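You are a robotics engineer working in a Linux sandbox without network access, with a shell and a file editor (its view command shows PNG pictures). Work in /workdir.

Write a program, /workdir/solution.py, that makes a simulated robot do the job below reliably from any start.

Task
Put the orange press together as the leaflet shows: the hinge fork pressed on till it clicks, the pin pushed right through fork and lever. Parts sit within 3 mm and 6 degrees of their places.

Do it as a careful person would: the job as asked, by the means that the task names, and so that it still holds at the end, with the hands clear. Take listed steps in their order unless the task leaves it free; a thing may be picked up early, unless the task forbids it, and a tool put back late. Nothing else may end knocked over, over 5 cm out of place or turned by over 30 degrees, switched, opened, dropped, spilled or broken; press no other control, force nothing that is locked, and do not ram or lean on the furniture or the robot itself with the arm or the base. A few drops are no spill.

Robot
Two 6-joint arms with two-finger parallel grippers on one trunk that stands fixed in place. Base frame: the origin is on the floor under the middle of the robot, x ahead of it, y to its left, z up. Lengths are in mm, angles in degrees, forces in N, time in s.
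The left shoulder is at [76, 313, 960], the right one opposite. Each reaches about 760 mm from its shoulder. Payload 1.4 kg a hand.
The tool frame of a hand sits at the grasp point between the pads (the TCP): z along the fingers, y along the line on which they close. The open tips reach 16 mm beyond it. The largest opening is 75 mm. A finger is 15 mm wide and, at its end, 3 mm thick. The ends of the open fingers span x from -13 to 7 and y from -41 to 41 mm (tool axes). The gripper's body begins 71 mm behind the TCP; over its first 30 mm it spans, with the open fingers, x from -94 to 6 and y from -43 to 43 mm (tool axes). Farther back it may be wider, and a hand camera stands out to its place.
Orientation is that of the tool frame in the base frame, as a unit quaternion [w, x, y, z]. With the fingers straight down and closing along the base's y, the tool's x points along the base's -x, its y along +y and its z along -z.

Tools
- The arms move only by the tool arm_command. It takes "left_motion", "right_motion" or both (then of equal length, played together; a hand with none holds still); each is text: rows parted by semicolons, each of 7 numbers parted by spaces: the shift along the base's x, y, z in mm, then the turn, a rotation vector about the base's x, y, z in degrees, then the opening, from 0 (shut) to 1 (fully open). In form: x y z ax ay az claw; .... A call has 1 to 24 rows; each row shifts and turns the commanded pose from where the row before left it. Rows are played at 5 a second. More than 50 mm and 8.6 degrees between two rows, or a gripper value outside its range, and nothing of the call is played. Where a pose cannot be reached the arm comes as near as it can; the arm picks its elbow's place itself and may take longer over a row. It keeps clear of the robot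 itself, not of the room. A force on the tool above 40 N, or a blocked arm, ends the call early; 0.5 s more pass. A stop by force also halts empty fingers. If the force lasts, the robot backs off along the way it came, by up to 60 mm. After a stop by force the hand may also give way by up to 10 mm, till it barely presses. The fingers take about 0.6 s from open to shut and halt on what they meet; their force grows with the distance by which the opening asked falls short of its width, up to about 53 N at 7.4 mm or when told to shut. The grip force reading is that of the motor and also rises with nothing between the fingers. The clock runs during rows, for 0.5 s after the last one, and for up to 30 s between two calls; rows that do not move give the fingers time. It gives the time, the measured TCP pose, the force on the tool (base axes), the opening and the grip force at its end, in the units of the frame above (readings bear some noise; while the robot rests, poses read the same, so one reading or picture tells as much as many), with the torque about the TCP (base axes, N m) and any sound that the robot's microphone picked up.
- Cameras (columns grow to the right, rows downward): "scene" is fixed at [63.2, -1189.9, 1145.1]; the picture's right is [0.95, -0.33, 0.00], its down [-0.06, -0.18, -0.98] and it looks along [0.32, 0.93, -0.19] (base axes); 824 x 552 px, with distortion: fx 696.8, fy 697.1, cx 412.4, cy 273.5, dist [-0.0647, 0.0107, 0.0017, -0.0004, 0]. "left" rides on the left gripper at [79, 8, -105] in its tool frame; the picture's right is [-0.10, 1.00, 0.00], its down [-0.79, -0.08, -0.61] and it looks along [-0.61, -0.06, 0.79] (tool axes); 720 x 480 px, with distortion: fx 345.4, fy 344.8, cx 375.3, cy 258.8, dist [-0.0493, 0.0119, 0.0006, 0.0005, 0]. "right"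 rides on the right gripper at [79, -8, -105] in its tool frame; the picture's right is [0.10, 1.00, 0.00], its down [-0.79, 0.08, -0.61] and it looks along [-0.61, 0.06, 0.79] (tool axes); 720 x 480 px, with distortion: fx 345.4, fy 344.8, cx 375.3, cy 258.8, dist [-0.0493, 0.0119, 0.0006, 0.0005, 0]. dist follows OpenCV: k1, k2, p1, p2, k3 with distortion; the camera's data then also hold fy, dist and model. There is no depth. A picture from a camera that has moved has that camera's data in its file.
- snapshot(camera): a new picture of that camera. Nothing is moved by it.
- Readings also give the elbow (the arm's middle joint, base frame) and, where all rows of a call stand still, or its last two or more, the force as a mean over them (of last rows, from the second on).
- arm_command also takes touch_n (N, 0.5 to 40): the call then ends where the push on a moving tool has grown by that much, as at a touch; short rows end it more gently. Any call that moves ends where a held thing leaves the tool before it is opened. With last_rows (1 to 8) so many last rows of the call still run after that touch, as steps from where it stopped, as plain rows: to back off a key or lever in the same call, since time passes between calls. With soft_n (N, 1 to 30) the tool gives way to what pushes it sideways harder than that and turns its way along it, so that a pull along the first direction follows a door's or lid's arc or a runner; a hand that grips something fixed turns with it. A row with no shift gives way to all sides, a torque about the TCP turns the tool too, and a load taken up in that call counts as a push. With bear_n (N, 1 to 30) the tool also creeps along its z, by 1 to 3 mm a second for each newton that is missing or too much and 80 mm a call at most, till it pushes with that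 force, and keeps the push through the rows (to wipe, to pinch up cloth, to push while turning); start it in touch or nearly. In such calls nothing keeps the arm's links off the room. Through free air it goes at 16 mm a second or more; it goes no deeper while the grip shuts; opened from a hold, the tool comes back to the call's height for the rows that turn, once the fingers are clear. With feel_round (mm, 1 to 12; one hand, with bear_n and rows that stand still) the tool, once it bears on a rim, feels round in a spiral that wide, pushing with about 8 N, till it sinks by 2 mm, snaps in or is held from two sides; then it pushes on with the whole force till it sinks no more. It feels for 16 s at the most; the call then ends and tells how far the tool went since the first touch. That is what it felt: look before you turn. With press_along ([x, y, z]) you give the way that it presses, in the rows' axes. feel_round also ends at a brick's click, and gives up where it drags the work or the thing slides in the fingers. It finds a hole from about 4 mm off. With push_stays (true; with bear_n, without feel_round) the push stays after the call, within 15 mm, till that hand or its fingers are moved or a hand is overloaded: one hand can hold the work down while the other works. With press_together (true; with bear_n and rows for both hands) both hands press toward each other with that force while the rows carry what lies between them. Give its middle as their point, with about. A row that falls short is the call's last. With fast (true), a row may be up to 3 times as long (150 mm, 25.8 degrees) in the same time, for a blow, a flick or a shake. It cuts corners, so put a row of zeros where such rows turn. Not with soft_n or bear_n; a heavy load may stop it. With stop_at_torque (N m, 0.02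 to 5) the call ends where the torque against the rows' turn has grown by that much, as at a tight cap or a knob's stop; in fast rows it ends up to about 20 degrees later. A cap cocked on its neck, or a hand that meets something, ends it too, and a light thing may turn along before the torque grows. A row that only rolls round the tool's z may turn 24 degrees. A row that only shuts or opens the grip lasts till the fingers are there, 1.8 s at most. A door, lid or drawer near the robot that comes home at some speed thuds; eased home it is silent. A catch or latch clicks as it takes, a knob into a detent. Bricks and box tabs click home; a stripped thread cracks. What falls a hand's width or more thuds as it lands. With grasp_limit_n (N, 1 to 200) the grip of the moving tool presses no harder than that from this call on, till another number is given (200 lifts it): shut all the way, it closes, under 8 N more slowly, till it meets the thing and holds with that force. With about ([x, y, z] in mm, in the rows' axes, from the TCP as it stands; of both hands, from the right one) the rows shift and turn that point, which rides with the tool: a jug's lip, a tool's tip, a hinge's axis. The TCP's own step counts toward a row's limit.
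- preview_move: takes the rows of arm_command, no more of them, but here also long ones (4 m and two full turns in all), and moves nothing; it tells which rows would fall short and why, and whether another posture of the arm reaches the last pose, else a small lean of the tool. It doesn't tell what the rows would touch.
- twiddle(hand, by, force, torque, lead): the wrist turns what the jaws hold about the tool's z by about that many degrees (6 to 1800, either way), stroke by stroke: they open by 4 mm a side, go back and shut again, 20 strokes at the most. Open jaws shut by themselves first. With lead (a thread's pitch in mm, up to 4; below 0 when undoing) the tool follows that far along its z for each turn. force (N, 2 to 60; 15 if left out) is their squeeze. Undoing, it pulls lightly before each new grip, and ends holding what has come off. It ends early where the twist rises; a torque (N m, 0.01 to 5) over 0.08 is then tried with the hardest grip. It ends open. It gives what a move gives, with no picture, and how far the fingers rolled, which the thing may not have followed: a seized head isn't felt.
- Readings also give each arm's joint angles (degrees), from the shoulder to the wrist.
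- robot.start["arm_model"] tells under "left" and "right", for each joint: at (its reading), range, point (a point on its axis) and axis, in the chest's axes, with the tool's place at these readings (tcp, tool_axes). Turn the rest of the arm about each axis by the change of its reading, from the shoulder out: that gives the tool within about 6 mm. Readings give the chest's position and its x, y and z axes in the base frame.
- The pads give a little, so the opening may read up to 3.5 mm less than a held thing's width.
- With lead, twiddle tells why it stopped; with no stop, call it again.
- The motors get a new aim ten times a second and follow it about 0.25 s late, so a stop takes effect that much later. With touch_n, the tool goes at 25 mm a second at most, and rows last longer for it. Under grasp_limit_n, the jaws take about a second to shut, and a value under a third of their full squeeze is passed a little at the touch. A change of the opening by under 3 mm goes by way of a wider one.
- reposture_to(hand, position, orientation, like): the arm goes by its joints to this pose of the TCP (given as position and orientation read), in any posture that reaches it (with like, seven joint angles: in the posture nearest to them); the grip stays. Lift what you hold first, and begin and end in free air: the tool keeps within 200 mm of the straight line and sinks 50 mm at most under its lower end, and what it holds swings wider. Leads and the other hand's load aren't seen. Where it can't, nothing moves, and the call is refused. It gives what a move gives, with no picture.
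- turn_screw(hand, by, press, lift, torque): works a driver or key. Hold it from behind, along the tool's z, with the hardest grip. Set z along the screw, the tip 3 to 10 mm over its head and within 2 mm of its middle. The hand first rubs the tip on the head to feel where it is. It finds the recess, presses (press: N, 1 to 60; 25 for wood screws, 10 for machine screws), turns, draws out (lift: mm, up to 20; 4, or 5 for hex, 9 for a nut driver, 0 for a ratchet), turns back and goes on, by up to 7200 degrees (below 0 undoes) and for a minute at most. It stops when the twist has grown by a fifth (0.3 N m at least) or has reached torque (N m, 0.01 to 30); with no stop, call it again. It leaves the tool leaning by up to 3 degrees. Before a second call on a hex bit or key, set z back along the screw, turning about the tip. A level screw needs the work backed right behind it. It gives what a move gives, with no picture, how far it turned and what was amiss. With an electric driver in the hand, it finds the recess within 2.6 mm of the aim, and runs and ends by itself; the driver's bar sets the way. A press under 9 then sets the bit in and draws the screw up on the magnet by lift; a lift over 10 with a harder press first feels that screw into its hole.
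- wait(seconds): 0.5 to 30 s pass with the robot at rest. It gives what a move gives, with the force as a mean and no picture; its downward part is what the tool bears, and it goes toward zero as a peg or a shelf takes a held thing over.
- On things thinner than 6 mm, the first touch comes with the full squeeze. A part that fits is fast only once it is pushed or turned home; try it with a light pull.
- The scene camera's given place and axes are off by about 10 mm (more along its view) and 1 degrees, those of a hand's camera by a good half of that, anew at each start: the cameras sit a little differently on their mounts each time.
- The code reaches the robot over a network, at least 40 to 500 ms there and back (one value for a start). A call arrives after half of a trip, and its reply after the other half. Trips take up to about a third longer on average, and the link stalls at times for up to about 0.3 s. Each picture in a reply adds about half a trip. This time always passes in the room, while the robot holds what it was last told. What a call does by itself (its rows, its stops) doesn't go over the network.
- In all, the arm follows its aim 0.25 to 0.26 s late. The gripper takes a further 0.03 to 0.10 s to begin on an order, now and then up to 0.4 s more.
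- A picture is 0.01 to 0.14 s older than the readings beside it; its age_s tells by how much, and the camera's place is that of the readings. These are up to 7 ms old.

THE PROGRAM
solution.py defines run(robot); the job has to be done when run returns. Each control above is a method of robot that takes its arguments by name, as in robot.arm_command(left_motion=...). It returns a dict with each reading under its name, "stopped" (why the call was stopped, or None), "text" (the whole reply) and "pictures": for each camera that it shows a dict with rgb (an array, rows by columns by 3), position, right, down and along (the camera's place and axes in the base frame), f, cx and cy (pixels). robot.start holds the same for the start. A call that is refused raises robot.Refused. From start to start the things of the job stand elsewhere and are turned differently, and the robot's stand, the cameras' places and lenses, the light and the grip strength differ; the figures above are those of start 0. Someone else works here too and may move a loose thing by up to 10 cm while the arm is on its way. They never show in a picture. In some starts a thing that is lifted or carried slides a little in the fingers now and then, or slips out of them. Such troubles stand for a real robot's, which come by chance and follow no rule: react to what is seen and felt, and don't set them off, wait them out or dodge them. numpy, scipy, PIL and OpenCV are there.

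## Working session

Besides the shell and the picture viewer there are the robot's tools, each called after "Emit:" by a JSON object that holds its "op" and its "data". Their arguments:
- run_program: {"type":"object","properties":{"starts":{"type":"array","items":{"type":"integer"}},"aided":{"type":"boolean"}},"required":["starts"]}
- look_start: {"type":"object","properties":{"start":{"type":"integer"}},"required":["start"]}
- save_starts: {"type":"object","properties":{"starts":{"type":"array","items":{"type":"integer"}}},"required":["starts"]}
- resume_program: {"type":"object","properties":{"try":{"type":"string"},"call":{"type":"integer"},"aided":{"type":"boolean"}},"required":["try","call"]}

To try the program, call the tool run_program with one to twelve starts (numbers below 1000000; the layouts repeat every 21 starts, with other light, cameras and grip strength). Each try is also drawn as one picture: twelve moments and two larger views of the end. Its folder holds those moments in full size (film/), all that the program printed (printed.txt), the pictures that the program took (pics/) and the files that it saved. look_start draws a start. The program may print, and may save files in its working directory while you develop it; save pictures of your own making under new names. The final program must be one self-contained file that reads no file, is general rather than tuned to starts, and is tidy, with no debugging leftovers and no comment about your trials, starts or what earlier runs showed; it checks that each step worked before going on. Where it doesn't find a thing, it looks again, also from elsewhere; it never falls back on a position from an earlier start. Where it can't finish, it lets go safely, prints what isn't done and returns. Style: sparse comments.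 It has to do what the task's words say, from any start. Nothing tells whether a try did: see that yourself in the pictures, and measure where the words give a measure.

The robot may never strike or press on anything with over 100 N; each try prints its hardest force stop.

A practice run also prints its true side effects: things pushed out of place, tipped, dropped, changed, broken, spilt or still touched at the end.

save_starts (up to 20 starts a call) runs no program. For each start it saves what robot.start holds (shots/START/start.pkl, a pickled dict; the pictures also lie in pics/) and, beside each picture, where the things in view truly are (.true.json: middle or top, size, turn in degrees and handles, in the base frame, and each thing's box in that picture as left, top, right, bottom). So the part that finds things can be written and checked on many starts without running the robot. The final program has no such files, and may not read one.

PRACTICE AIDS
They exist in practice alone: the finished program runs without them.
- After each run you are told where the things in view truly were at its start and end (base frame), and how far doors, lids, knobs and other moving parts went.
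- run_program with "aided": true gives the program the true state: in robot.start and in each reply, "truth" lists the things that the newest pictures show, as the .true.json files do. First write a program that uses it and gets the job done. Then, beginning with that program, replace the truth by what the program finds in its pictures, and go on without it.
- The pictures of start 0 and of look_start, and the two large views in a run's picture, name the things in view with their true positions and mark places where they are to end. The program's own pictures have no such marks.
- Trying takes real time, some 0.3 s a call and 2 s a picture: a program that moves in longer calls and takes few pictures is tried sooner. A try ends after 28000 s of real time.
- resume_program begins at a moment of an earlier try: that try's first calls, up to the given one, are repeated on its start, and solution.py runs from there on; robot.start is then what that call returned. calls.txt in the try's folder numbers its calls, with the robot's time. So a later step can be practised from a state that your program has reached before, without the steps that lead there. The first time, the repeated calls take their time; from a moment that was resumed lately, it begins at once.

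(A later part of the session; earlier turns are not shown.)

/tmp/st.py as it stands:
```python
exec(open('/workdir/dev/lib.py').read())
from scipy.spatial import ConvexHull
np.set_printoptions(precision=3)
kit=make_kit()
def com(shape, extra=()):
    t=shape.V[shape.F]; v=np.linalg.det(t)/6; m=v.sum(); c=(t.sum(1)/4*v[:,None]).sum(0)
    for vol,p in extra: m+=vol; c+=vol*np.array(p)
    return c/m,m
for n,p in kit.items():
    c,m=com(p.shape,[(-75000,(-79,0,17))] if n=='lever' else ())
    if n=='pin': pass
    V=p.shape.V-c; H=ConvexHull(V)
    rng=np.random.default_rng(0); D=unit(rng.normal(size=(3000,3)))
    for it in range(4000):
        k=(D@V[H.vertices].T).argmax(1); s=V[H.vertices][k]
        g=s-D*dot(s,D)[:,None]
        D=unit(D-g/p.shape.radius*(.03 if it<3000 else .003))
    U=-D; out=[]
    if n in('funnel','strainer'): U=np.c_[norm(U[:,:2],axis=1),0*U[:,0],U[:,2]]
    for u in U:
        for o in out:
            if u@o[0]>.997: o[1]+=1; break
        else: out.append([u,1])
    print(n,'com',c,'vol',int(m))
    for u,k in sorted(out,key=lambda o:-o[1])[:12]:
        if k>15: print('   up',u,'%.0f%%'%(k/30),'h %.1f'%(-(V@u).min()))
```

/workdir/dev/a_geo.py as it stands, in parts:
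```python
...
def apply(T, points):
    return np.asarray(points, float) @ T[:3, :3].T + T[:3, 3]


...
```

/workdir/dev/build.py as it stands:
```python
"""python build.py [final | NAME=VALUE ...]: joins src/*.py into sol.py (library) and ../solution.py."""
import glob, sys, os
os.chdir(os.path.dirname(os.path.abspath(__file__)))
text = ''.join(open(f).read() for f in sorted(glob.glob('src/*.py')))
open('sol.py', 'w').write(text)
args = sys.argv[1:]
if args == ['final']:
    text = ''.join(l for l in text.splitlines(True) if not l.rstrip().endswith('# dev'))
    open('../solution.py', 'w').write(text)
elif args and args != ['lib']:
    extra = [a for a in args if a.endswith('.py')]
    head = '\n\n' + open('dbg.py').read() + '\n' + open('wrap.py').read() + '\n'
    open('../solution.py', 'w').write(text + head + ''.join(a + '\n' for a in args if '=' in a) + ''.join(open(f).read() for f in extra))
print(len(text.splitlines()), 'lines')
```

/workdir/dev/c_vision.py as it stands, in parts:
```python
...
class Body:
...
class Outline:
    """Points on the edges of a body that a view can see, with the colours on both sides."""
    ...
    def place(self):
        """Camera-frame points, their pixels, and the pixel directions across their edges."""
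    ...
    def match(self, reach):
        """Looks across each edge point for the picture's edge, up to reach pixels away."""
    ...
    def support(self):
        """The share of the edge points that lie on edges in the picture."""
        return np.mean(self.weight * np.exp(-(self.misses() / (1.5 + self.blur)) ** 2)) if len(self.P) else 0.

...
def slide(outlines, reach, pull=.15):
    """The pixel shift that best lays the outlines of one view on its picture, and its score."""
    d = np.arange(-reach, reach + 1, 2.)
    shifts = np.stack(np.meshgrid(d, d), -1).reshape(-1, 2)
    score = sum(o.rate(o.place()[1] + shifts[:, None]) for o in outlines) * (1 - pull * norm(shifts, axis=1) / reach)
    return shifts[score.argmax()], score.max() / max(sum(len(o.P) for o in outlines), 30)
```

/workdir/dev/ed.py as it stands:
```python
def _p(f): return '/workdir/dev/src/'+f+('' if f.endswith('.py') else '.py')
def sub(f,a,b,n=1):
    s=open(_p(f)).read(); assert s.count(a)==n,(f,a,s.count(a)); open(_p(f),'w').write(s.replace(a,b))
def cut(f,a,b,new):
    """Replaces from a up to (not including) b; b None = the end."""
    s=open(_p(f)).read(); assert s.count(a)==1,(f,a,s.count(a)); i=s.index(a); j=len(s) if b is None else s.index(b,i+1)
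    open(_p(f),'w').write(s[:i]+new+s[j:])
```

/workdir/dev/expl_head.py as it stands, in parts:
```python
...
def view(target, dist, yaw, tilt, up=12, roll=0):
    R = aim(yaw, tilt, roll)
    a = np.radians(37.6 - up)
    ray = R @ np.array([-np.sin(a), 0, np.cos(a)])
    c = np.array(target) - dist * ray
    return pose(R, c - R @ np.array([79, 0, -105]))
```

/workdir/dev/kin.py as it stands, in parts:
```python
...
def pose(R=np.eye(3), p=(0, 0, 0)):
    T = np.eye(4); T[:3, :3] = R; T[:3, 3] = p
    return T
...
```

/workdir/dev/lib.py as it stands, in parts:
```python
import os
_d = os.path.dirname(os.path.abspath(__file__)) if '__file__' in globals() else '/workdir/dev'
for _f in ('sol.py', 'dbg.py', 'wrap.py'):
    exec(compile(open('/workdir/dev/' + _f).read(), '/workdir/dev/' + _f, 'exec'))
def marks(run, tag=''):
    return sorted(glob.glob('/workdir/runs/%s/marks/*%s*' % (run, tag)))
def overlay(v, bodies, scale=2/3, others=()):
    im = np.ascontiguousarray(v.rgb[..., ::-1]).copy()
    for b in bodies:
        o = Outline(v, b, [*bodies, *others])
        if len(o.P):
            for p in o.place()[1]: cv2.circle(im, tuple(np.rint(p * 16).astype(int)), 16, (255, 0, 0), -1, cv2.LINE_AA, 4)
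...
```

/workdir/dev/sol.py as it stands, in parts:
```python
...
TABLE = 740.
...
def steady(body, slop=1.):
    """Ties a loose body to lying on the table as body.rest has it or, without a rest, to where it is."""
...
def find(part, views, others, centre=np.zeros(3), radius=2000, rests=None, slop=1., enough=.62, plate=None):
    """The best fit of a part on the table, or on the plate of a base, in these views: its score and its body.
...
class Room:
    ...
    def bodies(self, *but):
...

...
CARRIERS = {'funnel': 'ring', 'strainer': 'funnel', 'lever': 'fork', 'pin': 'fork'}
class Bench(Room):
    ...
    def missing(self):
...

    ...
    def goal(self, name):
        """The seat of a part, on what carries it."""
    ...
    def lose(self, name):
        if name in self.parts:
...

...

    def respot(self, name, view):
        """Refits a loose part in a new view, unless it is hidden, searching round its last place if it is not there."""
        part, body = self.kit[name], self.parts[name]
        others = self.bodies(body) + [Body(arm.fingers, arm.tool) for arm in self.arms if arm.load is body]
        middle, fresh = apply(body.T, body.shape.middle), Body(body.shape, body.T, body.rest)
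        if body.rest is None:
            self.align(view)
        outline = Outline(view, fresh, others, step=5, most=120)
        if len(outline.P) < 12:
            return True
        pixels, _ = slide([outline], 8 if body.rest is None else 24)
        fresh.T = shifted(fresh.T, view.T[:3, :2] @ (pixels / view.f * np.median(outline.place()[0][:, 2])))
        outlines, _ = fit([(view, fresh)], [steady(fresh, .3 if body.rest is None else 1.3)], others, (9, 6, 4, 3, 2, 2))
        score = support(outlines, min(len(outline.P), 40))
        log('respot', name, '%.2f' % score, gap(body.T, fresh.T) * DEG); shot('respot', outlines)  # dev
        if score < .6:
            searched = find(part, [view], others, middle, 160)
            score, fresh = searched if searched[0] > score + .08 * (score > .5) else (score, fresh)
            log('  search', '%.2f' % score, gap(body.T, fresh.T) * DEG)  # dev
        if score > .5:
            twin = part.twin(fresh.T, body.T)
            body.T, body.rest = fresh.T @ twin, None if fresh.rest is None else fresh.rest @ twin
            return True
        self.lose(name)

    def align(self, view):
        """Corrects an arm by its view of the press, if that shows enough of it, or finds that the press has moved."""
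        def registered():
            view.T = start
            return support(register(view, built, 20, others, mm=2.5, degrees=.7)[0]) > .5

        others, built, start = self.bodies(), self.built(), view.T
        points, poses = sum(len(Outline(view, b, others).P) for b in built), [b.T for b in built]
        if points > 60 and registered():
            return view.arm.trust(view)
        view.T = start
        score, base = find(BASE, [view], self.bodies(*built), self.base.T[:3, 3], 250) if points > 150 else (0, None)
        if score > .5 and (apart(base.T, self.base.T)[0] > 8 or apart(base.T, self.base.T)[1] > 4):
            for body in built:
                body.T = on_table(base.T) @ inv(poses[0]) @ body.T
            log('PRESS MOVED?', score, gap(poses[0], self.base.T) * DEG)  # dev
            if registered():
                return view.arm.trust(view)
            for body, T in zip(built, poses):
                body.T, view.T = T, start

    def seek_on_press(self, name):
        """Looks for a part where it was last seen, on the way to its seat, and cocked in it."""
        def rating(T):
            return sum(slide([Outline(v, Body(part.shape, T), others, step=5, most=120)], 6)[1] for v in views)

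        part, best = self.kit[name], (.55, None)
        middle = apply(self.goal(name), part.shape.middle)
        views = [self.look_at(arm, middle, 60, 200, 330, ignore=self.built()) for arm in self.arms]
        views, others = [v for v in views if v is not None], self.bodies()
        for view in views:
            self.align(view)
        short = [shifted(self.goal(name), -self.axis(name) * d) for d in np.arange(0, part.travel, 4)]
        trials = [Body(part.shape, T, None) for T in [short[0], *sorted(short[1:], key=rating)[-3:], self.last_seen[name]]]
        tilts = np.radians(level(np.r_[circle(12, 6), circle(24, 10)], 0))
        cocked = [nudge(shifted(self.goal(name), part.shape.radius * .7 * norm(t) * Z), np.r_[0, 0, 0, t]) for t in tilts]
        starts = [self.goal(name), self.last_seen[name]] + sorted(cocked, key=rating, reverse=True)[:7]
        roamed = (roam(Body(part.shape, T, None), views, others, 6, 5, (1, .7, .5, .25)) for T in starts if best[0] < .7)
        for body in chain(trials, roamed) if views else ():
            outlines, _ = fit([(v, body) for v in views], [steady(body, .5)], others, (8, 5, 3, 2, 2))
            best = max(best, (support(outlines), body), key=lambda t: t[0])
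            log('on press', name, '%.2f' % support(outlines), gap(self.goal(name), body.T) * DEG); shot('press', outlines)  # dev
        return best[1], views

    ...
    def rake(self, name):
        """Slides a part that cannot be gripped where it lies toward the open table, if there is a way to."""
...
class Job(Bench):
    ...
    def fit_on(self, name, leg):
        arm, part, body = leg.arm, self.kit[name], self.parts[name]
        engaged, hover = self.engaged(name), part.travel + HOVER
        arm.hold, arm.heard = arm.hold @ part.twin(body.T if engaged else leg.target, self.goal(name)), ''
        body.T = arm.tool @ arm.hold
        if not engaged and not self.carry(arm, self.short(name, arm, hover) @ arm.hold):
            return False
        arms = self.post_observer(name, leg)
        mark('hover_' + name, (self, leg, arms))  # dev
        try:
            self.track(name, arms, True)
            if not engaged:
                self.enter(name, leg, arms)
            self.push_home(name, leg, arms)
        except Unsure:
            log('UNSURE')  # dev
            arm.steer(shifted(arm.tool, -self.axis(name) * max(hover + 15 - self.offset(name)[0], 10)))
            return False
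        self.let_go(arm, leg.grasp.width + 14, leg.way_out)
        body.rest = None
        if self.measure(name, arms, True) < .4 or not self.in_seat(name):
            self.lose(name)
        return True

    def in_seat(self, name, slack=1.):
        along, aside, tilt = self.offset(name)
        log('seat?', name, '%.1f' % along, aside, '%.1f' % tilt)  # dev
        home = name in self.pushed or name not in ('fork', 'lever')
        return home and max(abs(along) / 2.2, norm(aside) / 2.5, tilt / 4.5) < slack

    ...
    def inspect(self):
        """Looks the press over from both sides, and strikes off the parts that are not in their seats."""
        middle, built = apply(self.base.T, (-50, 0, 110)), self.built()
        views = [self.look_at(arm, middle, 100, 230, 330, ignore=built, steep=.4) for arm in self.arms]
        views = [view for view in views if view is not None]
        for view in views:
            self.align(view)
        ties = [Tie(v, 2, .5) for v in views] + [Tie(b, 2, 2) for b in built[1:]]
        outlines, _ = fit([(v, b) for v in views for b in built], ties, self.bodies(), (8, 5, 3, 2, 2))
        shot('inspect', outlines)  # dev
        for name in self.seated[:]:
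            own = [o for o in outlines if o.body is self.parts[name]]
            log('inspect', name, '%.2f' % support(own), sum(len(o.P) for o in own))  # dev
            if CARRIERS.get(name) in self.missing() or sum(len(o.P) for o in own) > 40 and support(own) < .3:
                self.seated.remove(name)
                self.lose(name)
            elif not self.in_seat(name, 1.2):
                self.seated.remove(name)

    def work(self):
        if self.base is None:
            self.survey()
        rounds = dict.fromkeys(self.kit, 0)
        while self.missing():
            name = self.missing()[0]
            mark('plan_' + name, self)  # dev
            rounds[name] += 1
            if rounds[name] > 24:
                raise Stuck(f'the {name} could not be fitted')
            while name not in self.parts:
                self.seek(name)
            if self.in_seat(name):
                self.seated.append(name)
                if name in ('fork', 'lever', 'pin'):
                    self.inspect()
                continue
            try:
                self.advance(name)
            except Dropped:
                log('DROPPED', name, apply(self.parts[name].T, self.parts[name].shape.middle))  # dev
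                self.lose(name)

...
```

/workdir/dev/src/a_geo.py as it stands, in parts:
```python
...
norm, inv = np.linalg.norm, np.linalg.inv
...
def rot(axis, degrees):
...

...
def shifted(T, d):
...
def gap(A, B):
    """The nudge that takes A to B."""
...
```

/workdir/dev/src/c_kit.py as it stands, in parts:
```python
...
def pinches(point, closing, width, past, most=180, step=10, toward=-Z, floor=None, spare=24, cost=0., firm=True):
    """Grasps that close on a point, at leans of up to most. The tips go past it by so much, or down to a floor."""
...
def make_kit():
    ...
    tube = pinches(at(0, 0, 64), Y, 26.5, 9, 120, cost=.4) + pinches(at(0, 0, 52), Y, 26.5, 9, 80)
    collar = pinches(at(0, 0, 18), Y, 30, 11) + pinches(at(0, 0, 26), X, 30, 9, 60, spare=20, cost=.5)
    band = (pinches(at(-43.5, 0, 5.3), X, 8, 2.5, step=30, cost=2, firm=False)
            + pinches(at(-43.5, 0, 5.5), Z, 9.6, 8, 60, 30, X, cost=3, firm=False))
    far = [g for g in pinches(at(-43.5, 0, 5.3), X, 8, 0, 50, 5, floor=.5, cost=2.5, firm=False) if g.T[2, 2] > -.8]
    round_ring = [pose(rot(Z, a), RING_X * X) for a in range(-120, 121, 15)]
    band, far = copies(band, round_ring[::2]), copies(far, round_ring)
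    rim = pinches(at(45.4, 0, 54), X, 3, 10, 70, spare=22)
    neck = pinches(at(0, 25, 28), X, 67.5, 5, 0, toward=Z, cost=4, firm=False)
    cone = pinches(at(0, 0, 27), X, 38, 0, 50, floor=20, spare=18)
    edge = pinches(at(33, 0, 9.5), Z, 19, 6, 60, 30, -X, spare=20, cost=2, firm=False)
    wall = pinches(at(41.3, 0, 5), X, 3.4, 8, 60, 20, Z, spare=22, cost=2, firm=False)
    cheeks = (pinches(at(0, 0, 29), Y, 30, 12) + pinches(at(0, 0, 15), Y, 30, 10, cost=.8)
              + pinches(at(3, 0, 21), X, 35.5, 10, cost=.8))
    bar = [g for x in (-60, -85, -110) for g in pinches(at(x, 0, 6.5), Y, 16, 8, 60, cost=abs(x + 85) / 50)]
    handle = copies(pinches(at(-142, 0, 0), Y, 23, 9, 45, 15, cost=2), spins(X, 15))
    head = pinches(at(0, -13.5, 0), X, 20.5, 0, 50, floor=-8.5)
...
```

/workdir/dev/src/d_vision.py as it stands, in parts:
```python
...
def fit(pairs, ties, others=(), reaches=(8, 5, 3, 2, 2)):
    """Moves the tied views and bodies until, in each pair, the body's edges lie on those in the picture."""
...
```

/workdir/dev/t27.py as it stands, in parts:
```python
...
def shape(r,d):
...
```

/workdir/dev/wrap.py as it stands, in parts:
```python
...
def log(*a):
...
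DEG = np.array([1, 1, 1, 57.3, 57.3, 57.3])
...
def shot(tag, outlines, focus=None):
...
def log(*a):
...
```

```bash
cd /workdir/runs; awk -F'[][ ]' '$2>=486 && $2<=600' 027_start11/log.txt | grep -v "take miss\|anchor" | cut -c1-135 | head -70; cat ../dev/sh.py
```

```text
[486 1172s] DROPPED strainer [539.3  -2.  939.8]
[488 1176s] on press strainer 0.27 [ 0.8  0.   1.3  0.9  0.7 -0.2]
[488 1176s] on press strainer 0.41 [-0.3  0.7 10.   2.   1.8 -0. ]
[488 1176s] on press strainer 0.45 [-1.3  1.3 23.7  0.5  1.5  0.3]
[488 1176s] on press strainer 0.51 [ 0.3 -0.4  7.  -1.2 -0.4  0.1]
[488 1176s] on press strainer 0.35 [-73.2 -27.6  72.7   1.8   1.6 -14.4]
[488 1176s] on press strainer 0.65 [-14.8   6.5  -6.4  -1.3  -0.9  -6.2]
[488 1176s] on press strainer 0.36 [-83.2 -19.   80.9   8.3  12.8 -18.2]
[488 1176s] on press strainer 0.47 [-0.4 -0.   6.7 -1.4 -2.2 -3.4]
[488 1176s] on press strainer 0.46 [-0.9  0.9  7.4 -3.1 -1.4 -1.6]
[488 1176s] on press strainer 0.54 [ -4.7   5.2   4.4 -23.7 -29.5  14.9]
[488 1176s] on press strainer 0.55 [-16.9   8.   17.1  -2.6  -3.6  -5.1]
[488 1176s] on press strainer 0.44 [  1.   -0.4   6.7  -1.4  -0.3 -12.1]
[488 1176s] on press strainer 0.52 [-4.8  0.7 17.3  4.7 13.1 -2.7]
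[488 1176s] on press strainer 0.40 [ -1.4   4.5   7.  -15.8  -2.2  -4.4]
[488 1176s] seat? strainer -6.4 [ 6.7 14.7  0. ] 1.6
[488 1176s] leg strainer left hops 2 cost 11.7 grasp [-1.7 -4.6 37.5] [-0.9  0.3  0. ] [ 0.2  0.5 -0.9] 0.8 0.0 None
[490 1187s] respot strainer 0.58 [ 2.1 -0.1 -2.6 -0.1  0.4  0.3]
[490 1187s]   search 0.58 [ 2.1 -0.1 -2.6 -0.1  0.4  0.3]
[496 1197s] respot strainer 0.46 [ 1.5 -0.4  3.7 -0.7  0.9 -0.6]
[496 1197s]   search 0.46 [ 1.5 -0.4  3.7 -0.7  0.9 -0.6]
[502 1218s] on press strainer 0.32 [-0.5  2.4  4.9  2.1 -2.9 -0.1]
[502 1218s] on press strainer 0.36 [ 0.  -1.4 10.6  0.5  3.6  0. ]
[502 1218s] on press strainer 0.49 [ 0.2 -0.7  7.6  1.3 -0.8  0.1]
[502 1218s] on press strainer 0.45 [ 0.1  1.3  7.7 -2.5 -1.8 -0.3]
[502 1218s] on press strainer 0.37 [-11.9   5.5 -10.2  -1.7  -1.1  -5.7]
[502 1218s] on press strainer 0.48 [ -1.9   2.9 -20.8  -1.   -7.6  -7.5]
[502 1218s] on press strainer 0.47 [ -4.6   1.1 -18.8  -1.6   6.7 -13.3]
[502 1218s] on press strainer 0.52 [ 0.6 -0.1  7.4  0.8 -0.9 -4.8]
[502 1218s] on press strainer 0.37 [  2.4   0.1   1.8 -20.4  -7.9  -7.2]
[502 1218s] on press strainer 0.45 [  4.5  -4.3  -1.9 -34.2  -2.8  -7.4]
[502 1218s] on press strainer 0.47 [ 0.   1.1  7.7 -1.9 -2.2 -2.2]
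[502 1218s] on press strainer 0.42 [ -4.    6.9  11.2 -16.8  -2.2   0.4]
[502 1218s] on press strainer 0.46 [ 0.6 -0.   7.4  0.3 -0.8 -6. ]
[502 1218s] on press strainer 0.51 [-5.1  5.6 -7.   8.2  7.6  7.9]
[504 1229s] seek strainer 0.75 (array([525. ,   0.3, 761.9]), array([-0.,  0., -1.]))
[504 1229s] seat? strainer -54.5 [-24.7  86.8   0. ] 179.9
[504 1229s] leg strainer right hops 2 cost 12.7 grasp [-2.9 41.4 -1.8] [-0.2  1.   0. ] [-0.6 -0.1  0.8] 0.0 3.0 None
[507 1254s] respot strainer 0.75 [-0.4 -1.9  0.8 -0.  -0.   0.4]
[512 1261s] respot strainer 0.38 [-0.3  2.4  0.4 -0.2 -0.3  0.2]
[512 1261s]   search 0.41 [ 56.  104.4  -5.4 -35.2   0.2 -27.6]
[518 1279s] on press strainer 0.39 [-0.1  1.   5.3  4.  -2.7  0.1]
[518 1279s] on press strainer 0.31 [ 0.3 -0.6 13.7 -1.9 -1.1  0.5]
[518 1279s] on press strainer 0.48 [ 0.9 -0.1  8.2  0.7  2.   0.7]
[518 1279s] on press strainer 0.46 [-2.4  0.3  8.4 -0.9 -1.7 -0.2]
[518 1279s] on press strainer 0.35 [ -88.1  -27.6  -51.    24.2 -176.1   -1.1]
[518 1279s] on press strainer 0.56 [ -0.3   0.4 -17.4  -2.2   0.5  11.5]
[518 1279s] on press strainer 0.44 [-101.   -32.1  -64.2  -15.5  172.4   10.5]
[518 1279s] on press strainer 0.47 [-2.   0.3  8.5 -0.8 -0.7 -1.3]
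[518 1279s] on press strainer 0.49 [-2.8  0.4  8.5 -1.1 -2.1 -3.3]
[518 1279s] on press strainer 0.58 [ -1.5   0.7 -18.9  -1.6  -5.9   7.2]
[518 1279s] on press strainer 0.40 [  5.1   0.   -0.2  19.1 -13.    2.4]
[518 1279s] on press strainer 0.39 [-5.5  7.6 -3.  38.2 -5.3 -9.2]
[518 1279s] on press strainer 0.48 [ 13.6   6.5  -8.1   7.4 -37.1   9.8]
[518 1279s] on press strainer 0.42 [  1.4   5.6  -2.2   2.2 -29.4  -5.1]
[518 1279s] seat? strainer -18.9 [0.7 1.5 0. ] 6.1
[518 1279s] rake strainer left [-32.4  23.5   0. ] [628.6  11.2 878.3] [ 0.6 -0.2 -0.7]
[521 1316s] respot strainer 0.59 [-0.2 -0.3  0.9  0.7  2.4  0.3]
[521 1316s]   search 0.59 [-0.2 -0.3  0.9  0.7  2.4  0.3]
[528 1335s] on press strainer 0.36 [-0.7  3.5  2.   6.4 -0.3  0.1]
[528 1335s] on press strainer 0.36 [ 1.2 -0.9  5.9  0.7 -1.2 -0.3]
[528 1335s] on press strainer 0.37 [ 1.   0.2  8.   1.4  1.  -0. ]
[528 1335s] on press strainer 0.43 [-1.  -0.7  7.7  0.3 -0.2 -0.3]
[528 1335s] on press strainer 0.24 [-33.3  24.3 -18.3   0.8  -2.7   7.6]
[528 1335s] on press strainer 0.66 [ -0.3  -0.8 -18.3   0.8  -1.1  -4.8]
[528 1335s] on press strainer 0.39 [-21.2  -4.   -2.4  -5.   -0.6  13.3]
[528 1335s] on press strainer 0.41 [-0.7 -1.1  7.4  1.2 -0.4 -0.8]
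[528 1335s] on press strainer 0.44 [-1.2 -1.4  7.7  1.4 -0.4 -1. ]
[528 1335s] on press strainer 0.44 [-1.3 -1.5  7.7  1.6 -0.6  0.6]
[528 1335s] on press strainer 0.45 [-1.  -1.3  7.5  1.6 -0.5 -1.9]
import sys,glob,cv2,numpy as np
run=sys.argv[1]; lo,hi=int(sys.argv[2]),int(sys.argv[3]); size=int(sys.argv[4]) if len(sys.argv)>4 else 350
tiles=[]
for f in sorted(glob.glob('/workdir/runs/%s/shots/*'%run)):
    if lo<=int(f.split('/')[-1].split('_')[0])<=hi:
        im=cv2.imread(f); tiles+=[cv2.resize(im[:,k:k+400],(size,size),interpolation=cv2.INTER_AREA) for k in range(0,im.shape[1],400)]
cols=min(1400//size,len(tiles))
while len(tiles)%cols: tiles.append(tiles[0]*0)
cv2.imwrite('/tmp/a.png',np.vstack([np.hstack(tiles[i:i+cols]) for i in range(0,len(tiles),cols)]))
```

```bash
cd /workdir/runs; awk -F'[][ ]' '$2>=352 && $2<=430' 027_start11/log.txt | grep -v "take miss\|anchor\|on press\|respot\|seat?" | cut -c1-135 | head -24; echo ...; awk -F'[][ ]' '$2>=528 && $2<=610' 027_start11/log.txt | grep -v "take miss\|anchor\|on press\|rub\|poised" | cut -c1-135 | head -30; ls 027_start11/shots | awk -F_ '$1>=484 && $1<=560' | tr '\n' ' '; python ../dev/sh.py 027_start11 488 535 280
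```

```text
[352 866s] gripped 0.2 41.8
[356 874s] seek funnel 0.82 (array([575.1, 359.3, 771.4]), array([-0., -0., -1.]))
[356 874s] leg funnel left hops 3 cost 43.7 grasp [  8.2 -22.6  17. ] [0.9 0.3 0. ] [0. 0. 1.] 0.0 3.0 ('HANDOVER', array([ 438.1,  -32
[365 903s] stopped left stopped in row 3 (left hand): the held thing left the tool; the commanded pose is now the measured one 
[366 904s] gripped 0.1 42.6
[370 912s] seek funnel 0.85 (array([573.1, 322.4, 771.3]), array([ 0., -0., -1.]))
[370 912s] leg funnel left hops 3 cost 43.7 grasp [-8.9 24.4 17. ] [0.9 0.3 0. ] [0. 0. 1.] 0.0 3.0 ('HANDOVER', array([ 438.1,  -32.2,
[379 941s] gripped 0.0 42.5
[383 947s] seek funnel 0.82 (array([579.2, 340.5, 771.5]), array([ 0., -0., -1.]))
[383 947s] leg funnel left hops 3 cost 46.0 grasp [  8.2 -22.6  17. ] [0.9 0.3 0. ] [0. 0. 1.] 0.0 3.0 ('HANDOVER', array([ 438.1,  -32
[392 978s] gripped 69.3 55.5
[394 980s] feel 0.83 [-3.2  0.   1.8  0.4  0.6  0.1]
[397 991s] feel 0.82 [-0.1 -0.  -0.1  0.3  0.3 -0.4]
[406 1011s] gripped 3.1 55.8
[412 1026s] feel 0.85 [ 0.6 -0.4  0.4  0.5 -0.4  0.1]
[415 1034s] feel 0.84 [ 0.1  0.1  0.5  0.2 -2.2  0.2]
[419 1041s] set down [ 0.7  0.4 -1.1 -0.1 -0.1  0. ]
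[423 1046s] leg funnel left hops 1 cost 0.9 grasp [20.  40.9 59.2] [0.5 0.9 0. ] [ 0.6 -0.3 -0.8] 0.0 0.0 None
...
[528 1335s] seat? strainer -18.3 [-0.8  0.3  0. ] 1.4
[528 1335s] leg strainer left hops 1 cost 8.8 grasp [-4.5 -5.4 36.9] [-0.8  0.6  0. ] [ 0.4  0.5 -0.8] 0.8 0.0 None
[532 1357s] respot strainer 0.52 [ 0.2  1.4 -0.6 -0.  -0.1  0. ]
[532 1357s]   search 0.52 [ 0.2  1.4 -0.6 -0.  -0.1  0. ]
[536 1365s] respot strainer 0.17 [ 0.5 -0.1  2.5  0.1 -0.2  0. ]
[536 1365s]   search 0.33 [ -29.7  -50.   -40.  -143.3  -28.1   11.7]
[543 1394s] seek strainer 0.85 (array([516.2,  -0.4, 761.9]), array([ 0.6, -0. , -0.8]))
[543 1394s] seat? strainer -60.0 [-27.2 111.2   0. ] 141.4
[543 1394s] leg strainer left hops 3 cost 15.4 grasp [34.5 23.2 -1.8] [0.8 0.6 0. ] [-0.4  0.5  0.8] 0.8 0.8 None
[546 1424s] respot strainer 0.82 [ 0.3 -2.1  1.1 -2.4 -0.3  2.9]
[551 1431s] respot strainer 0.83 [ 0.1 -1.3 -0.1  1.4  0.1  0.5]
[552 1433s] gripped 2.8 56.5
[554 1436s] feel 0.85 [ 1.8  0.9 -1.4  1.1 -1.1 -1.5]
[557 1445s] feel 0.91 [ 0.3  0.1 -0.4 -0.4 -0.  -0.2]
[560 1450s] set down [-0.1 -0.9  2.3 -0.  -0.4  0.1]
[564 1456s] respot strainer 0.46 [ 1.4 -5.5 -0.7  0.4  0.5  3.1]
[564 1456s]   search 0.87 [-1.6 -4.7 -0.1  2.7  1.4 10.5]
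[564 1456s] seat? strainer -59.5 [  0.8 157.3   0. ] 140.9
[564 1456s] leg strainer left hops 2 cost 9.8 grasp [ 35.3 -22.    9.5] [0. 0. 1.] [-1.   0.2  0. ] 3.0 3.0 None
[567 1476s] respot strainer 0.90 [ 1.2 -0.1  0.1 -0.3  1.  -0.9]
[571 1481s] respot strainer 0.93 [-2.  -1.9  0.4  0.8 -1.2  1.5]
[574 1485s] respot strainer 0.90 [ 0.7 -0.4  0.  -0.7  0.2 -1.3]
[575 1487s] gripped 18.3 55.3
[577 1490s] feel 0.87 [-0.2 -0.1  0.3  0.4  0.1 -0.1]
[580 1498s] feel 0.87 [ 0.1  0.2 -0.4  0.2  0.   0.2]
[584 1505s] set down [-0.4 -0.8  2.1  0.2 -0.1 -0.2]
[588 1510s] respot strainer 0.31 [  3.3 -12.7   0.9  -0.4   0.2  -1. ]
[588 1510s]   search 0.87 [ -3.1  12.3 -36.1  61.7  35.  106.4]
[588 1510s] seat? strainer -100.7 [ 13.2 173.2   0. ] 0.2
[588 1510s] leg strainer left hops 1 cost 1.8 grasp [ 6.1 -3.5 36.9] [-0.5 -0.9  0. ] [-0.6  0.3 -0.8] 0.0 0.0 None
488_press.jpg 490_respot.jpg 496_respot.jpg 502_press.jpg 507_respot.jpg 512_respot.jpg 518_press.jpg 521_respot.jpg 528_press.jpg 532_respot.jpg 536_respot.jpg 541_press.jpg 546_respot.jpg 551_respot.jpg 554_feel.jpg 557_feel.jpg 
```

View /tmp/a.png

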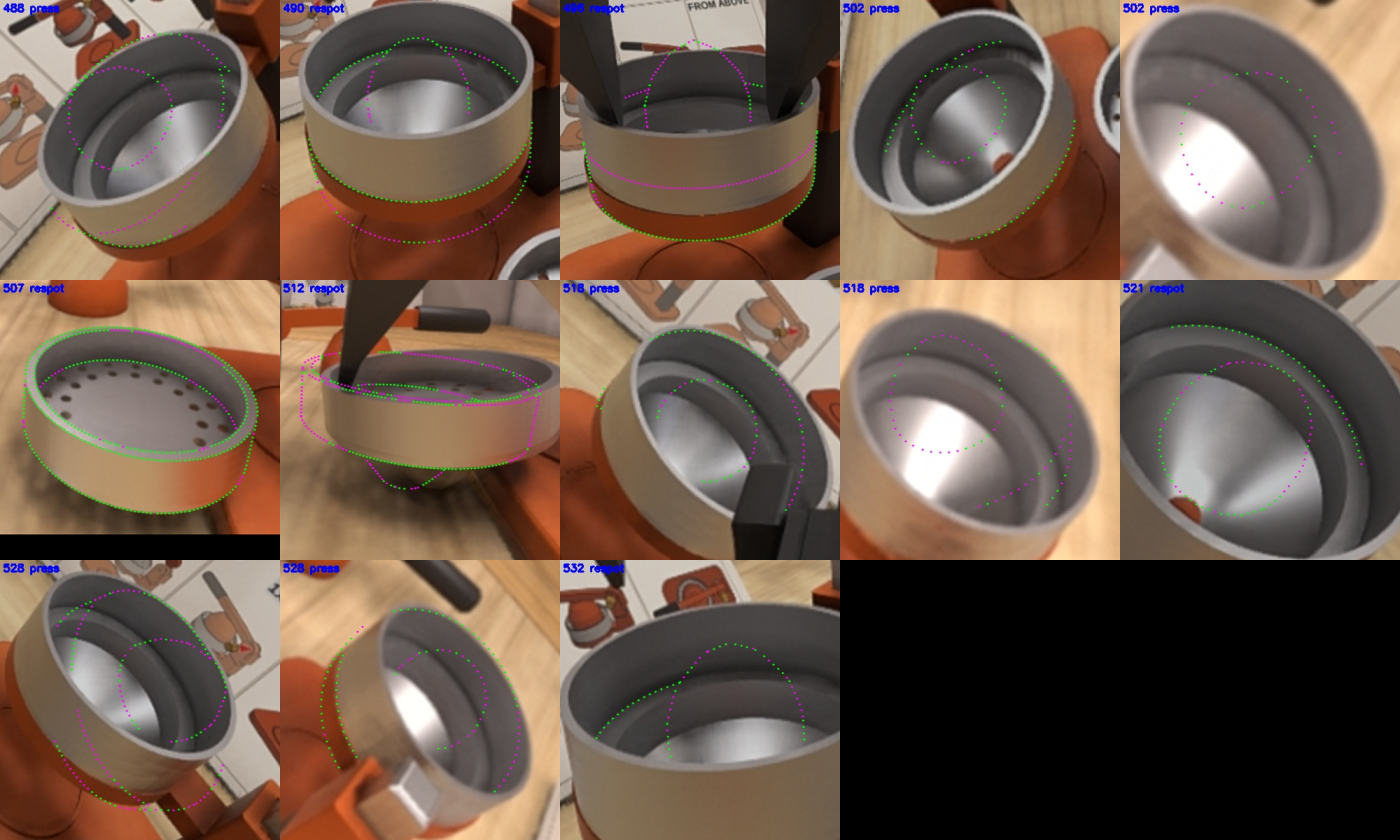

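```bash
cd /workdir/dev; python st.py 027 2>&1 | cut -c1-200; cd ../runs; awk -F'[][ ]' '$2>=325 && $2<=352' 027_start38/log.txt | grep -v "take miss\|anchor\|on press\|rub\|poised" | cut -c1-135 | head -20; echo; python - <<'E'
import glob,re,collections
for f in sorted(glob.glob('/workdir/runs/02[0-7]*/log.txt')):
    L=open(f).read().splitlines(); best=collections.OrderedDict()
    for i,l in enumerate(L):
        m=re.match(r'\[(\d+) \d+s\] on press (\w+) ([\d.]+) (.*)',l)
        if m: best.setdefault((m[1],m[2]),[]).append((float(m[3]),len(best.get((m[1],m[2]),[])),m[4]))
    for k,v in best.items():
        if max(v)[0]>.5: print(f.split('/')[3],k,max(v))
E
```

```text
027_start10 [503 954s sle L1p3e1h1 | rin L3D1p1e1h2 | fun L3D1p1e1h1 | str L1p3e1h1 | for L2D1p3e1h1 | lev L2D1p3e1h1 | pin L2D1p1e1h3
027_start11 [951 2281s sle L6D2p1e1h1 | rin L2D1p1e1h1 | fun L11D1S2p2e1h1 | str L7D1p1e1h1 | for L5D2p1e1h1 | lev L1p3e1h3 | pin L3p4e2h2
027_start38 [565 1269s sle L3D1p2e1h1 | rin L5D1p3e1h1 | fun L1p1e1h1 | str L1p1e1h1 | for L2B1p1e1h1 | lev L4D1p1e1h1 | pin L2D1p1e1h1
027_start39 [542 1162s sle L2D1p1e1h7 | rin L3D1p1e1h2 | fun L1p1e1h1 | str L2D1p1e1h1 | for L3D1p3e1h1 | lev L1p1e1h1 | pin L3D1p2e1h1
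027_start41 [668 1358s sle L3D1p2e1h1 | rin L3D1p3e1h1 | fun L2D1p3e1h1 | str L1p3e1h1 | for L1p1e1h1 | lev L3D1p2e1h1 | pin L4D1p2e1h1
027_start58 [558 1255s sle L2D1p1e1h1 | rin L2D1p2e1h1 | fun L2D1p2e1h1 | str L2D1p1e1h1 | for L4D1p2e1h1 | lev L2D1p1e1h1 | pin L3D1p6e2h1
027_start6 [568 1231s sle L1p3e1h2 | rin L1p2e1h2 | fun L2D1p2e1h1 | str L1p1e1h1 | for L3D1p3e1h1 | lev L3D1p2e1h3 | pin L4D1p1e1h1
027_start9 [628 1162s sle L3D1p1e1h2 | rin L3D1p1e1h2 | fun L1p2e1h1 | str L1p3e1h1 | for L2p2e1h1 | lev L1p5e2h7 | pin L2D1p6e2h1
[327 712s] measure 0.92/99 0.21/6 0.87/69 0.91/201 0.60/114 0.97/180 0.96/42 0.92/79 0.86/133 0.84/29 [0.2 0.6 0.4] [-0.  -0.4  0.1]
[327 712s] home 0 0.0 0.3 [-0.5  0.2  0. ] 0.7 [-3.   1.4  1.3] 
[332 720s] measure 0.82/111 0.13/4 0.83/75 0.87/188 0.59/87 0.96/183 0.97/41 0.92/80 0.86/144 0.87/66 [-0.   0.6 -0.9] [ 0.1 -0.2  0.5]
[332 720s] seat? strainer -0.3 [-1.   0.1  0. ] 1.2
[332 720s] seat? strainer -0.3 [-1.   0.1  0. ] 1.2
[332 720s] seat? fork -126.9 [-256.3  145.7    0. ] 59.3
[332 720s] leg fork right hops 1 cost 2.5 grasp [ 3.  -2.1 26.7] [-1. -0. -0.] [ 0.   0.5 -0.9] 0.0 0.0 None
[336 736s] respot fork 0.62 [-5.5 -1.3 -1.8 -0.2  0.8  2.8]
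[342 744s] respot fork 0.57 [-0.1  1.   0.2  0.1  0.2  0.5]
[342 744s]   search 0.57 [-0.1  1.   0.2  0.1  0.2  0.5]
[343 763s] gripped 35.6 59.7
[345 765s] feel 0.36 [ 0.1 -0.1 -0.1 -0.8  0.6 -0.4]
[345 765s] feel 0.39 [-0.6 -3.2  1.3 -6.3  1.3 -2.5]
[345 765s] feel 0.31 [ 0.4 -2.7 -0.9 -4.7 14.5 -2.5]
[345 765s] feel 0.38 [-0.3 -3.2  0.8 -6.3  0.7 -2.8]
[346 768s] put back

020_start22 ('92', 'sleeve') (0.91, 0, '[-0.2  0.5  0.5  0.2  0.4 -0.2]')
020_start26 ('667', 'pin') (0.84, 3, '[-2.3 -0.7  0.3 11.8 -2.1  1.1]')
020_start56 ('616', 'lever') (0.71, 0, '[ 2.9  3.6  0.7 -0.5  0.6  0.8]')
020_start56 ('658', 'lever') (0.79, 3, '[ 2.1  1.6  1.5 -1.2  1.3  0. ]')
020_start56 ('700', 'lever') (0.78, 3, '[ 2.6  0.9  1.4 -1.7  1.3  0.9]')
020_start56 ('742', 'lever') (0.74, 3, '[ 2.   0.9  1.2 -1.5  1.1 -0. ]')
021_start36 ('632', 'pin') (0.87, 2, '[-2.4  0.4 -0.5  0.5 -1.8 -1.4]')
023_start119 ('420', 'lever') (0.76, 0, '[ 1.7 -0.  -0.1 -0.1 -0.2  1. ]')
023_start45 ('87', 'sleeve') (0.87, 1, '[-0.9 -0.4  0.5 -0.1  0.3 -0.2]')
024_start140 ('322', 'lever') (0.79, 3, '[-0.2 -1.2  1.4 -1.7  0.7  0.1]')
024_start161 ('346', 'lever') (0.74, 3, '[ 0.9 -0.8  2.2 -2.1  1.1  1. ]')
024_start182 ('327', 'lever') (0.79, 0, '[-0.4 -0.3  3.1 -2.2  1.4 -0.3]')
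024_start53 ('286', 'fork') (0.79, 0, '[-0.3  0.4 -1.5  0.2  1.2  0. ]')
026_start0 ('211', 'strainer') (0.57, 6, '[ 1.8  1.5 10.2 14.7 -1.9 -3.6]')
026_start0 ('268', 'strainer') (0.54, 2, '[-0.3 -1.   7.  -1.1 -2.  -0.3]')
026_start2 ('106', 'sleeve') (0.93, 3, '[ 0.2 -0.3 -0.4  0.  -0.   1. ]')
026_start5 ('69', 'sleeve') (0.94, 4, '[ 102.5   47.9   -2.5   -6.1 -123.6  123.1]')
026_start5 ('73', 'sleeve') (0.89, 3, '[ 102.5   47.9   -2.9   -6.3 -123.1  123.7]')
026_start5 ('77', 'sleeve') (0.91, 3, '[ 102.7   48.    -3.1   -6.3 -122.9  123.5]')
027_start10 ('348', 'funnel') (0.58, 3, '[ 1.   0.7 -0.5 -0.7 -0.8  0.4]')
027_start10 ('352', 'strainer') (0.79, 3, '[ 1.5 -0.5 -0.3 -1.3  0.4  0.1]')
027_start11 ('488', 'strainer') (0.65, 5, '[-14.8   6.5  -6.4  -1.3  -0.9  -6.2]')
027_start11 ('502', 'strainer') (0.52, 7, '[ 0.6 -0.1  7.4  0.8 -0.9 -4.8]')
027_start11 ('518', 'strainer') (0.58, 9, '[ -1.5   0.7 -18.9  -1.6  -5.9   7.2]')
027_start11 ('528', 'strainer') (0.66, 5, '[ -0.3  -0.8 -18.3   0.8  -1.1  -4.8]')
027_start11 ('541', 'strainer') (0.52, 4, '[ -0.2  -0.7 -18.1  -1.   -0.9  -4.8]')
027_start11 ('947', 'pin') (0.78, 4, '[ 0.  -1.  -0.3 -1.2 -2.7 -0.8]')
027_start39 ('63', 'sleeve') (0.89, 8, '[-25.8  -6.4   0.   -0.    0.1  -1.6]')
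027_start39 ('126', 'sleeve') (0.91, 3, '[ 0.5 -0.6  0.1 -0.1  0.1  0.1]')
027_start6 ('356', 'fork') (0.78, 4, '[-0.1  0.2 -2.1 -0.4  0.4  0.7]')
027_start6 ('564', 'pin') (0.67, 10, '[ 0.  -0.4 -0.1 -1.9 -2.9 -0.6]')
027_start9 ('89', 'sleeve') (0.86, 6, '[-80.2  38.2  13.6 -55.2  87.5 -87.9]')
027_start9 ('392', 'fork') (0.85, 3, '[-0.3  0.6 -1.6 -0.1  0.1  0.4]')
027_start9 ('526', 'lever') (0.77, 3, '[-0.2 -0.5 -0.1 -2.3  0.5 -2. ]')
```

```bash
cd /workdir/runs; awk -F'[][ ]' '$2>=335 && $2<=360' 027_start10/log.txt | grep -v "take miss\|anchor\|on press\|rub\|poised" | cut -c1-135 | head -40; python ../dev/sh.py 027_start38 336 372 280; cp /tmp/a.png /tmp/b.png;  python ../dev/sh.py 027_start10 343 348 280; python - <<'E'
import cv2,numpy as np
a,b=cv2.imread('/tmp/b.png'),cv2.imread('/tmp/a.png'); w=max(a.shape[1],b.shape[1])
cv2.imwrite('/tmp/a.png',np.vstack([np.pad(x,((0,0),(0,w-x.shape[1]),(0,0))) for x in (a,b)]))
E
```

```text
[336 602s] measure 0.99/60 0.00/0 0.73/16 0.99/148 0.53/75 0.86/181 0.98/197 0.94/66 0.82/126 0.77/93 0.84/73 0.82/186 [ 0.1 -0.2 -2.1]
[336 602s] seat? fork -0.8 [0.3 0.4 0. ] 1.0
[336 602s] seat? fork -0.8 [0.3 0.4 0. ] 1.0
[340 615s] inspect sleeve 0.74 66
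[340 615s] seat? sleeve -0.1 [0.1 0.1 0. ] 1.1
[340 615s] inspect ring 0.81 189
[340 615s] seat? ring 0.5 [-0.2  0.6  0. ] 1.1
[340 615s] inspect funnel 0.77 178
[340 615s] seat? funnel -3.5 [ 1.3 -2.   0. ] 1.8
[340 615s] inspect strainer 0.85 143
[340 615s] inspect fork 0.85 324
[340 615s] seat? fork -0.4 [0.1 0.9 0. ] 1.2
[340 615s] seat? funnel -3.5 [ 1.3 -2.   0. ] 1.8
[340 615s] leg funnel left hops 1 cost 0.2 grasp [-42.3 -16.6  60. ] [-0.9 -0.3  0. ] [-0.1  0.3 -0.9] 0.0 0.0 None
[343 626s] respot funnel 0.49 [ 0.8  2.  -0.1  2.4 -0.2  0.3]
[343 626s]   search 0.49 [ 0.8  2.  -0.1  2.4 -0.2  0.3]
[348 644s] seat? funnel -0.5 [ 1.  -0.7  0. ] 1.0
[352 658s] seat? strainer -0.3 [-0.5 -1.5  0. ] 1.3
[352 658s] seat? lever -125.8 [218.  135.1   0. ] 88.1
[352 658s] leg lever right hops 1 cost 2.0 grasp [-53.9   0.   58.9] [ 0. -1.  0.] [-0.8  0.  -0.6] 0.0 0.0 None
[355 670s] respot lever 0.25 [ 1.1  3.8  2.2  0.1 -0.2  0.5]
[355 670s]   search 0.70 [-0.5 17.1  0.8  0.1  0.3 -9.4]
[359 680s] respot lever 0.80 [-0.1  1.1  2.3 -0.  -0.2  0.1]
```

View /tmp/a.png

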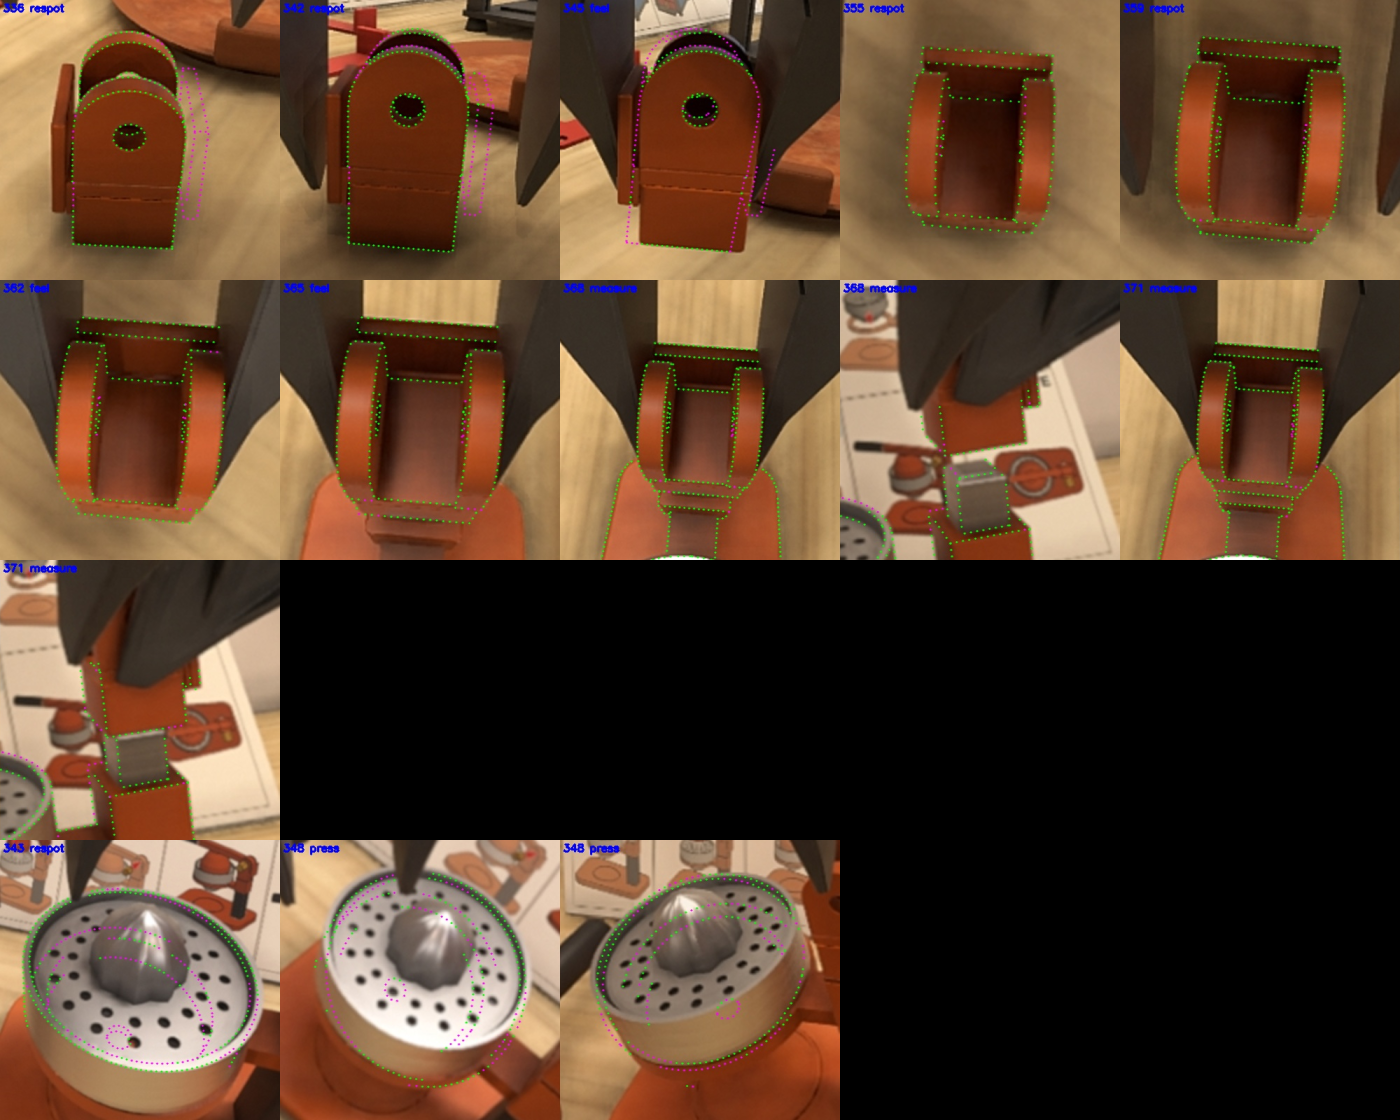

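```bash
cd /workdir/runs; grep -h "found fork" 02[2-7]*/log.txt | awk '{print $5}' | sort | tr '\n' ' '; echo; grep "found fork" 027_start38/log.txt; grep -H "respot fork" 02[0-7]*/log.txt | awk '$5<0.72' | cut -c1-120; grep -h "feel" 02[0-7]*/log.txt | awk '{print int($4*10)}' | sort | uniq -c | tr '\n' ' '
```

```text
0.64 0.77 0.81 0.82 0.83 0.85 0.85 0.86 0.86 0.87 0.87 0.87 0.87 0.87 0.87 0.87 0.88 0.88 0.89 0.89 0.89 0.89 0.89 0.89 0.90 0.90 0.90 0.90 0.90 0.91 0.91 0.91 0.92 0.92 0.92 0.93 0.93 0.93 0.93 0.95 
[47 126s] found fork 0.64 [ 324.3 -263.   768.2]
022_start17/log.txt:[235 387s] respot fork 0.01 [-3.6  9.4  0.5 -0.   0.2  0.9]
024_start57/log.txt:[233 393s] respot fork 0.13 [  4.3 -23.4   0.1  -0.3  -0.1  -2.2]
027_start38/log.txt:[336 736s] respot fork 0.62 [-5.5 -1.3 -1.8 -0.2  0.8  2.8]
027_start38/log.txt:[342 744s] respot fork 0.57 [-0.1  1.   0.2  0.1  0.2  0.5]
     14 0      16 1      17 2      19 3      18 4      40 5      58 6     191 7     454 8     195 9 
```

```bash
cd /workdir/dev; cat > p15.py <<'E'
from ed import *
cut('i_parts', "    def respot(self, name, view):", "    def align(self", '''    def respot(self, name, view):
        """Refits a loose part in a new view, unless it is hidden, searching round its last place if it is not there."""
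        def refit(S):
            fresh = Body(body.shape, body.T @ S, body.rest @ S if lying else None)
            outline = Outline(view, fresh, others, step=5, most=120)
            if len(outline.P) < 12:
                return 0, None
            pixels, _ = slide([outline], 24 if lying else 8)
            fresh.T = shifted(fresh.T, view.T[:3, :2] @ (pixels / view.f * np.median(outline.place()[0][:, 2])))
            outlines, _ = fit([(view, fresh)], [steady(fresh, 1.3 if lying else .3)], others, (9, 6, 4, 3, 2, 2))
            log('respot', name, '%.2f' % support(outlines, min(len(outline.P), 40)), gap(body.T, fresh.T) * DEG); shot('respot', outlines)  # dev
            return support(outlines, min(len(outline.P), 40)), fresh

        part, body, lying = self.kit[name], self.parts[name], self.parts[name].rest is not None
        others = self.bodies(body) + [Body(arm.fingers, arm.tool) for arm in self.arms if arm.load is body]
        if not lying:
            self.align(view)
        score, fresh = refit(np.eye(4))
        if fresh is None:
            return True
        # The fork looks much the same back to front.
        if name == 'fork' and lying and (rival := refit(pose(rot(Z, 180))))[0] > score + .05:
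            score, fresh = rival
        if score < .6:
            searched = find(part, [view], others, apply(body.T, body.shape.middle), 160)
            score, fresh = searched if searched[0] > score + .08 * (score > .5) else (score, fresh)
            log('  search', '%.2f' % score, gap(body.T, fresh.T) * DEG)  # dev
        if score > .5:
            twin = part.twin(fresh.T, body.T)
            body.T, body.rest = fresh.T @ twin, None if fresh.rest is None else fresh.rest @ twin
            return True
        self.lose(name)

''')
sub('i_parts', "part, best = self.kit[name], (.55, None)", "part, best = self.kit[name], (.6, None)")
sub('i_parts', """            best = max(best, (support(outlines), body), key=lambda t: t[0])
            log('on press'""", """            beyond = apply(inv(self.goal(name)) @ body.T, part.shape.middle) - part.shape.middle
            if beyond @ part.way < 5 or norm(beyond) > 40:
                best = max(best, (support(outlines), body), key=lambda t: t[0])
            log('on press'""")
sub('j_job', """            if not engaged:
                self.rake(name)""", """            if apply(body.T, body.shape.V)[:, 2].min() < TABLE + 22 and not engaged:
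                self.rake(name)""")
sub('j_job', "max(abs(along) / 2.2, norm(aside) / 2.5, tilt / 4.5)", "max(along / 2.2, -along / 4, norm(aside) / 2.5, tilt / 4.5)")
cut('j_job', "            if CARRIERS.get(name) in self.missing() or sum(", "    def work(self", '''            unseen = sum(len(o.P) for o in own) > 40 and support(own) < .3
            if CARRIERS.get(name) in self.missing() and not unseen:
                self.seated.remove(name)
            elif unseen or not self.in_seat(name, 1.2):
                self.seated.remove(name)
                self.lose(name)

''')
sub('c_kit', "pinches(at(0, 25, 28), X, 67.5, 5,", "pinches(at(0, 22.5, 28), X, 70.5, 5,")
E
python p15.py && python build.py lib; cat > t33.py <<'E'
exec(open('/workdir/dev/lib.py').read())
p=make_kit()['funnel']; G=[g for g in p.grasps if g.width>60]; print(len(G),len([g for g in p.holds if g.width>60]),{round(norm(g.T[:2,3]),1) for g in G})
E
python t33.py; python tfall.py funnel 5 3; grep -n "def twin" -A8 src/c_kit.py
```

```text
2246 lines
36 36 {21.5, 23.5}
funnel 3 [ 0.  0. -1.] NONE(9 660,154 y53 gap14) h2Hc28/4s NONE(20 678,176 y331 gap18) NONE(5 605,242 y275 gap40) h2Hc27/4s
170:    def twin(self, T, like):
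171-        """The change of the part's frame that brings the pose T nearest to like and leaves its looks."""
172-        M = inv(T) @ like
173-        if self.round:
174-            return pose(rot(Z, heading(M)))
175-        return min(self.alike, key=lambda S: apart(S, M)[1])
176-
177-
178-BASE = Part(base_shape(), 0, (0, 0, 0), 0, (ORANGE, 130, (-62, 0, 15)), [], [])
```

```bash
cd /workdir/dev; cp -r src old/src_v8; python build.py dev
```

```text
2246 lines
```

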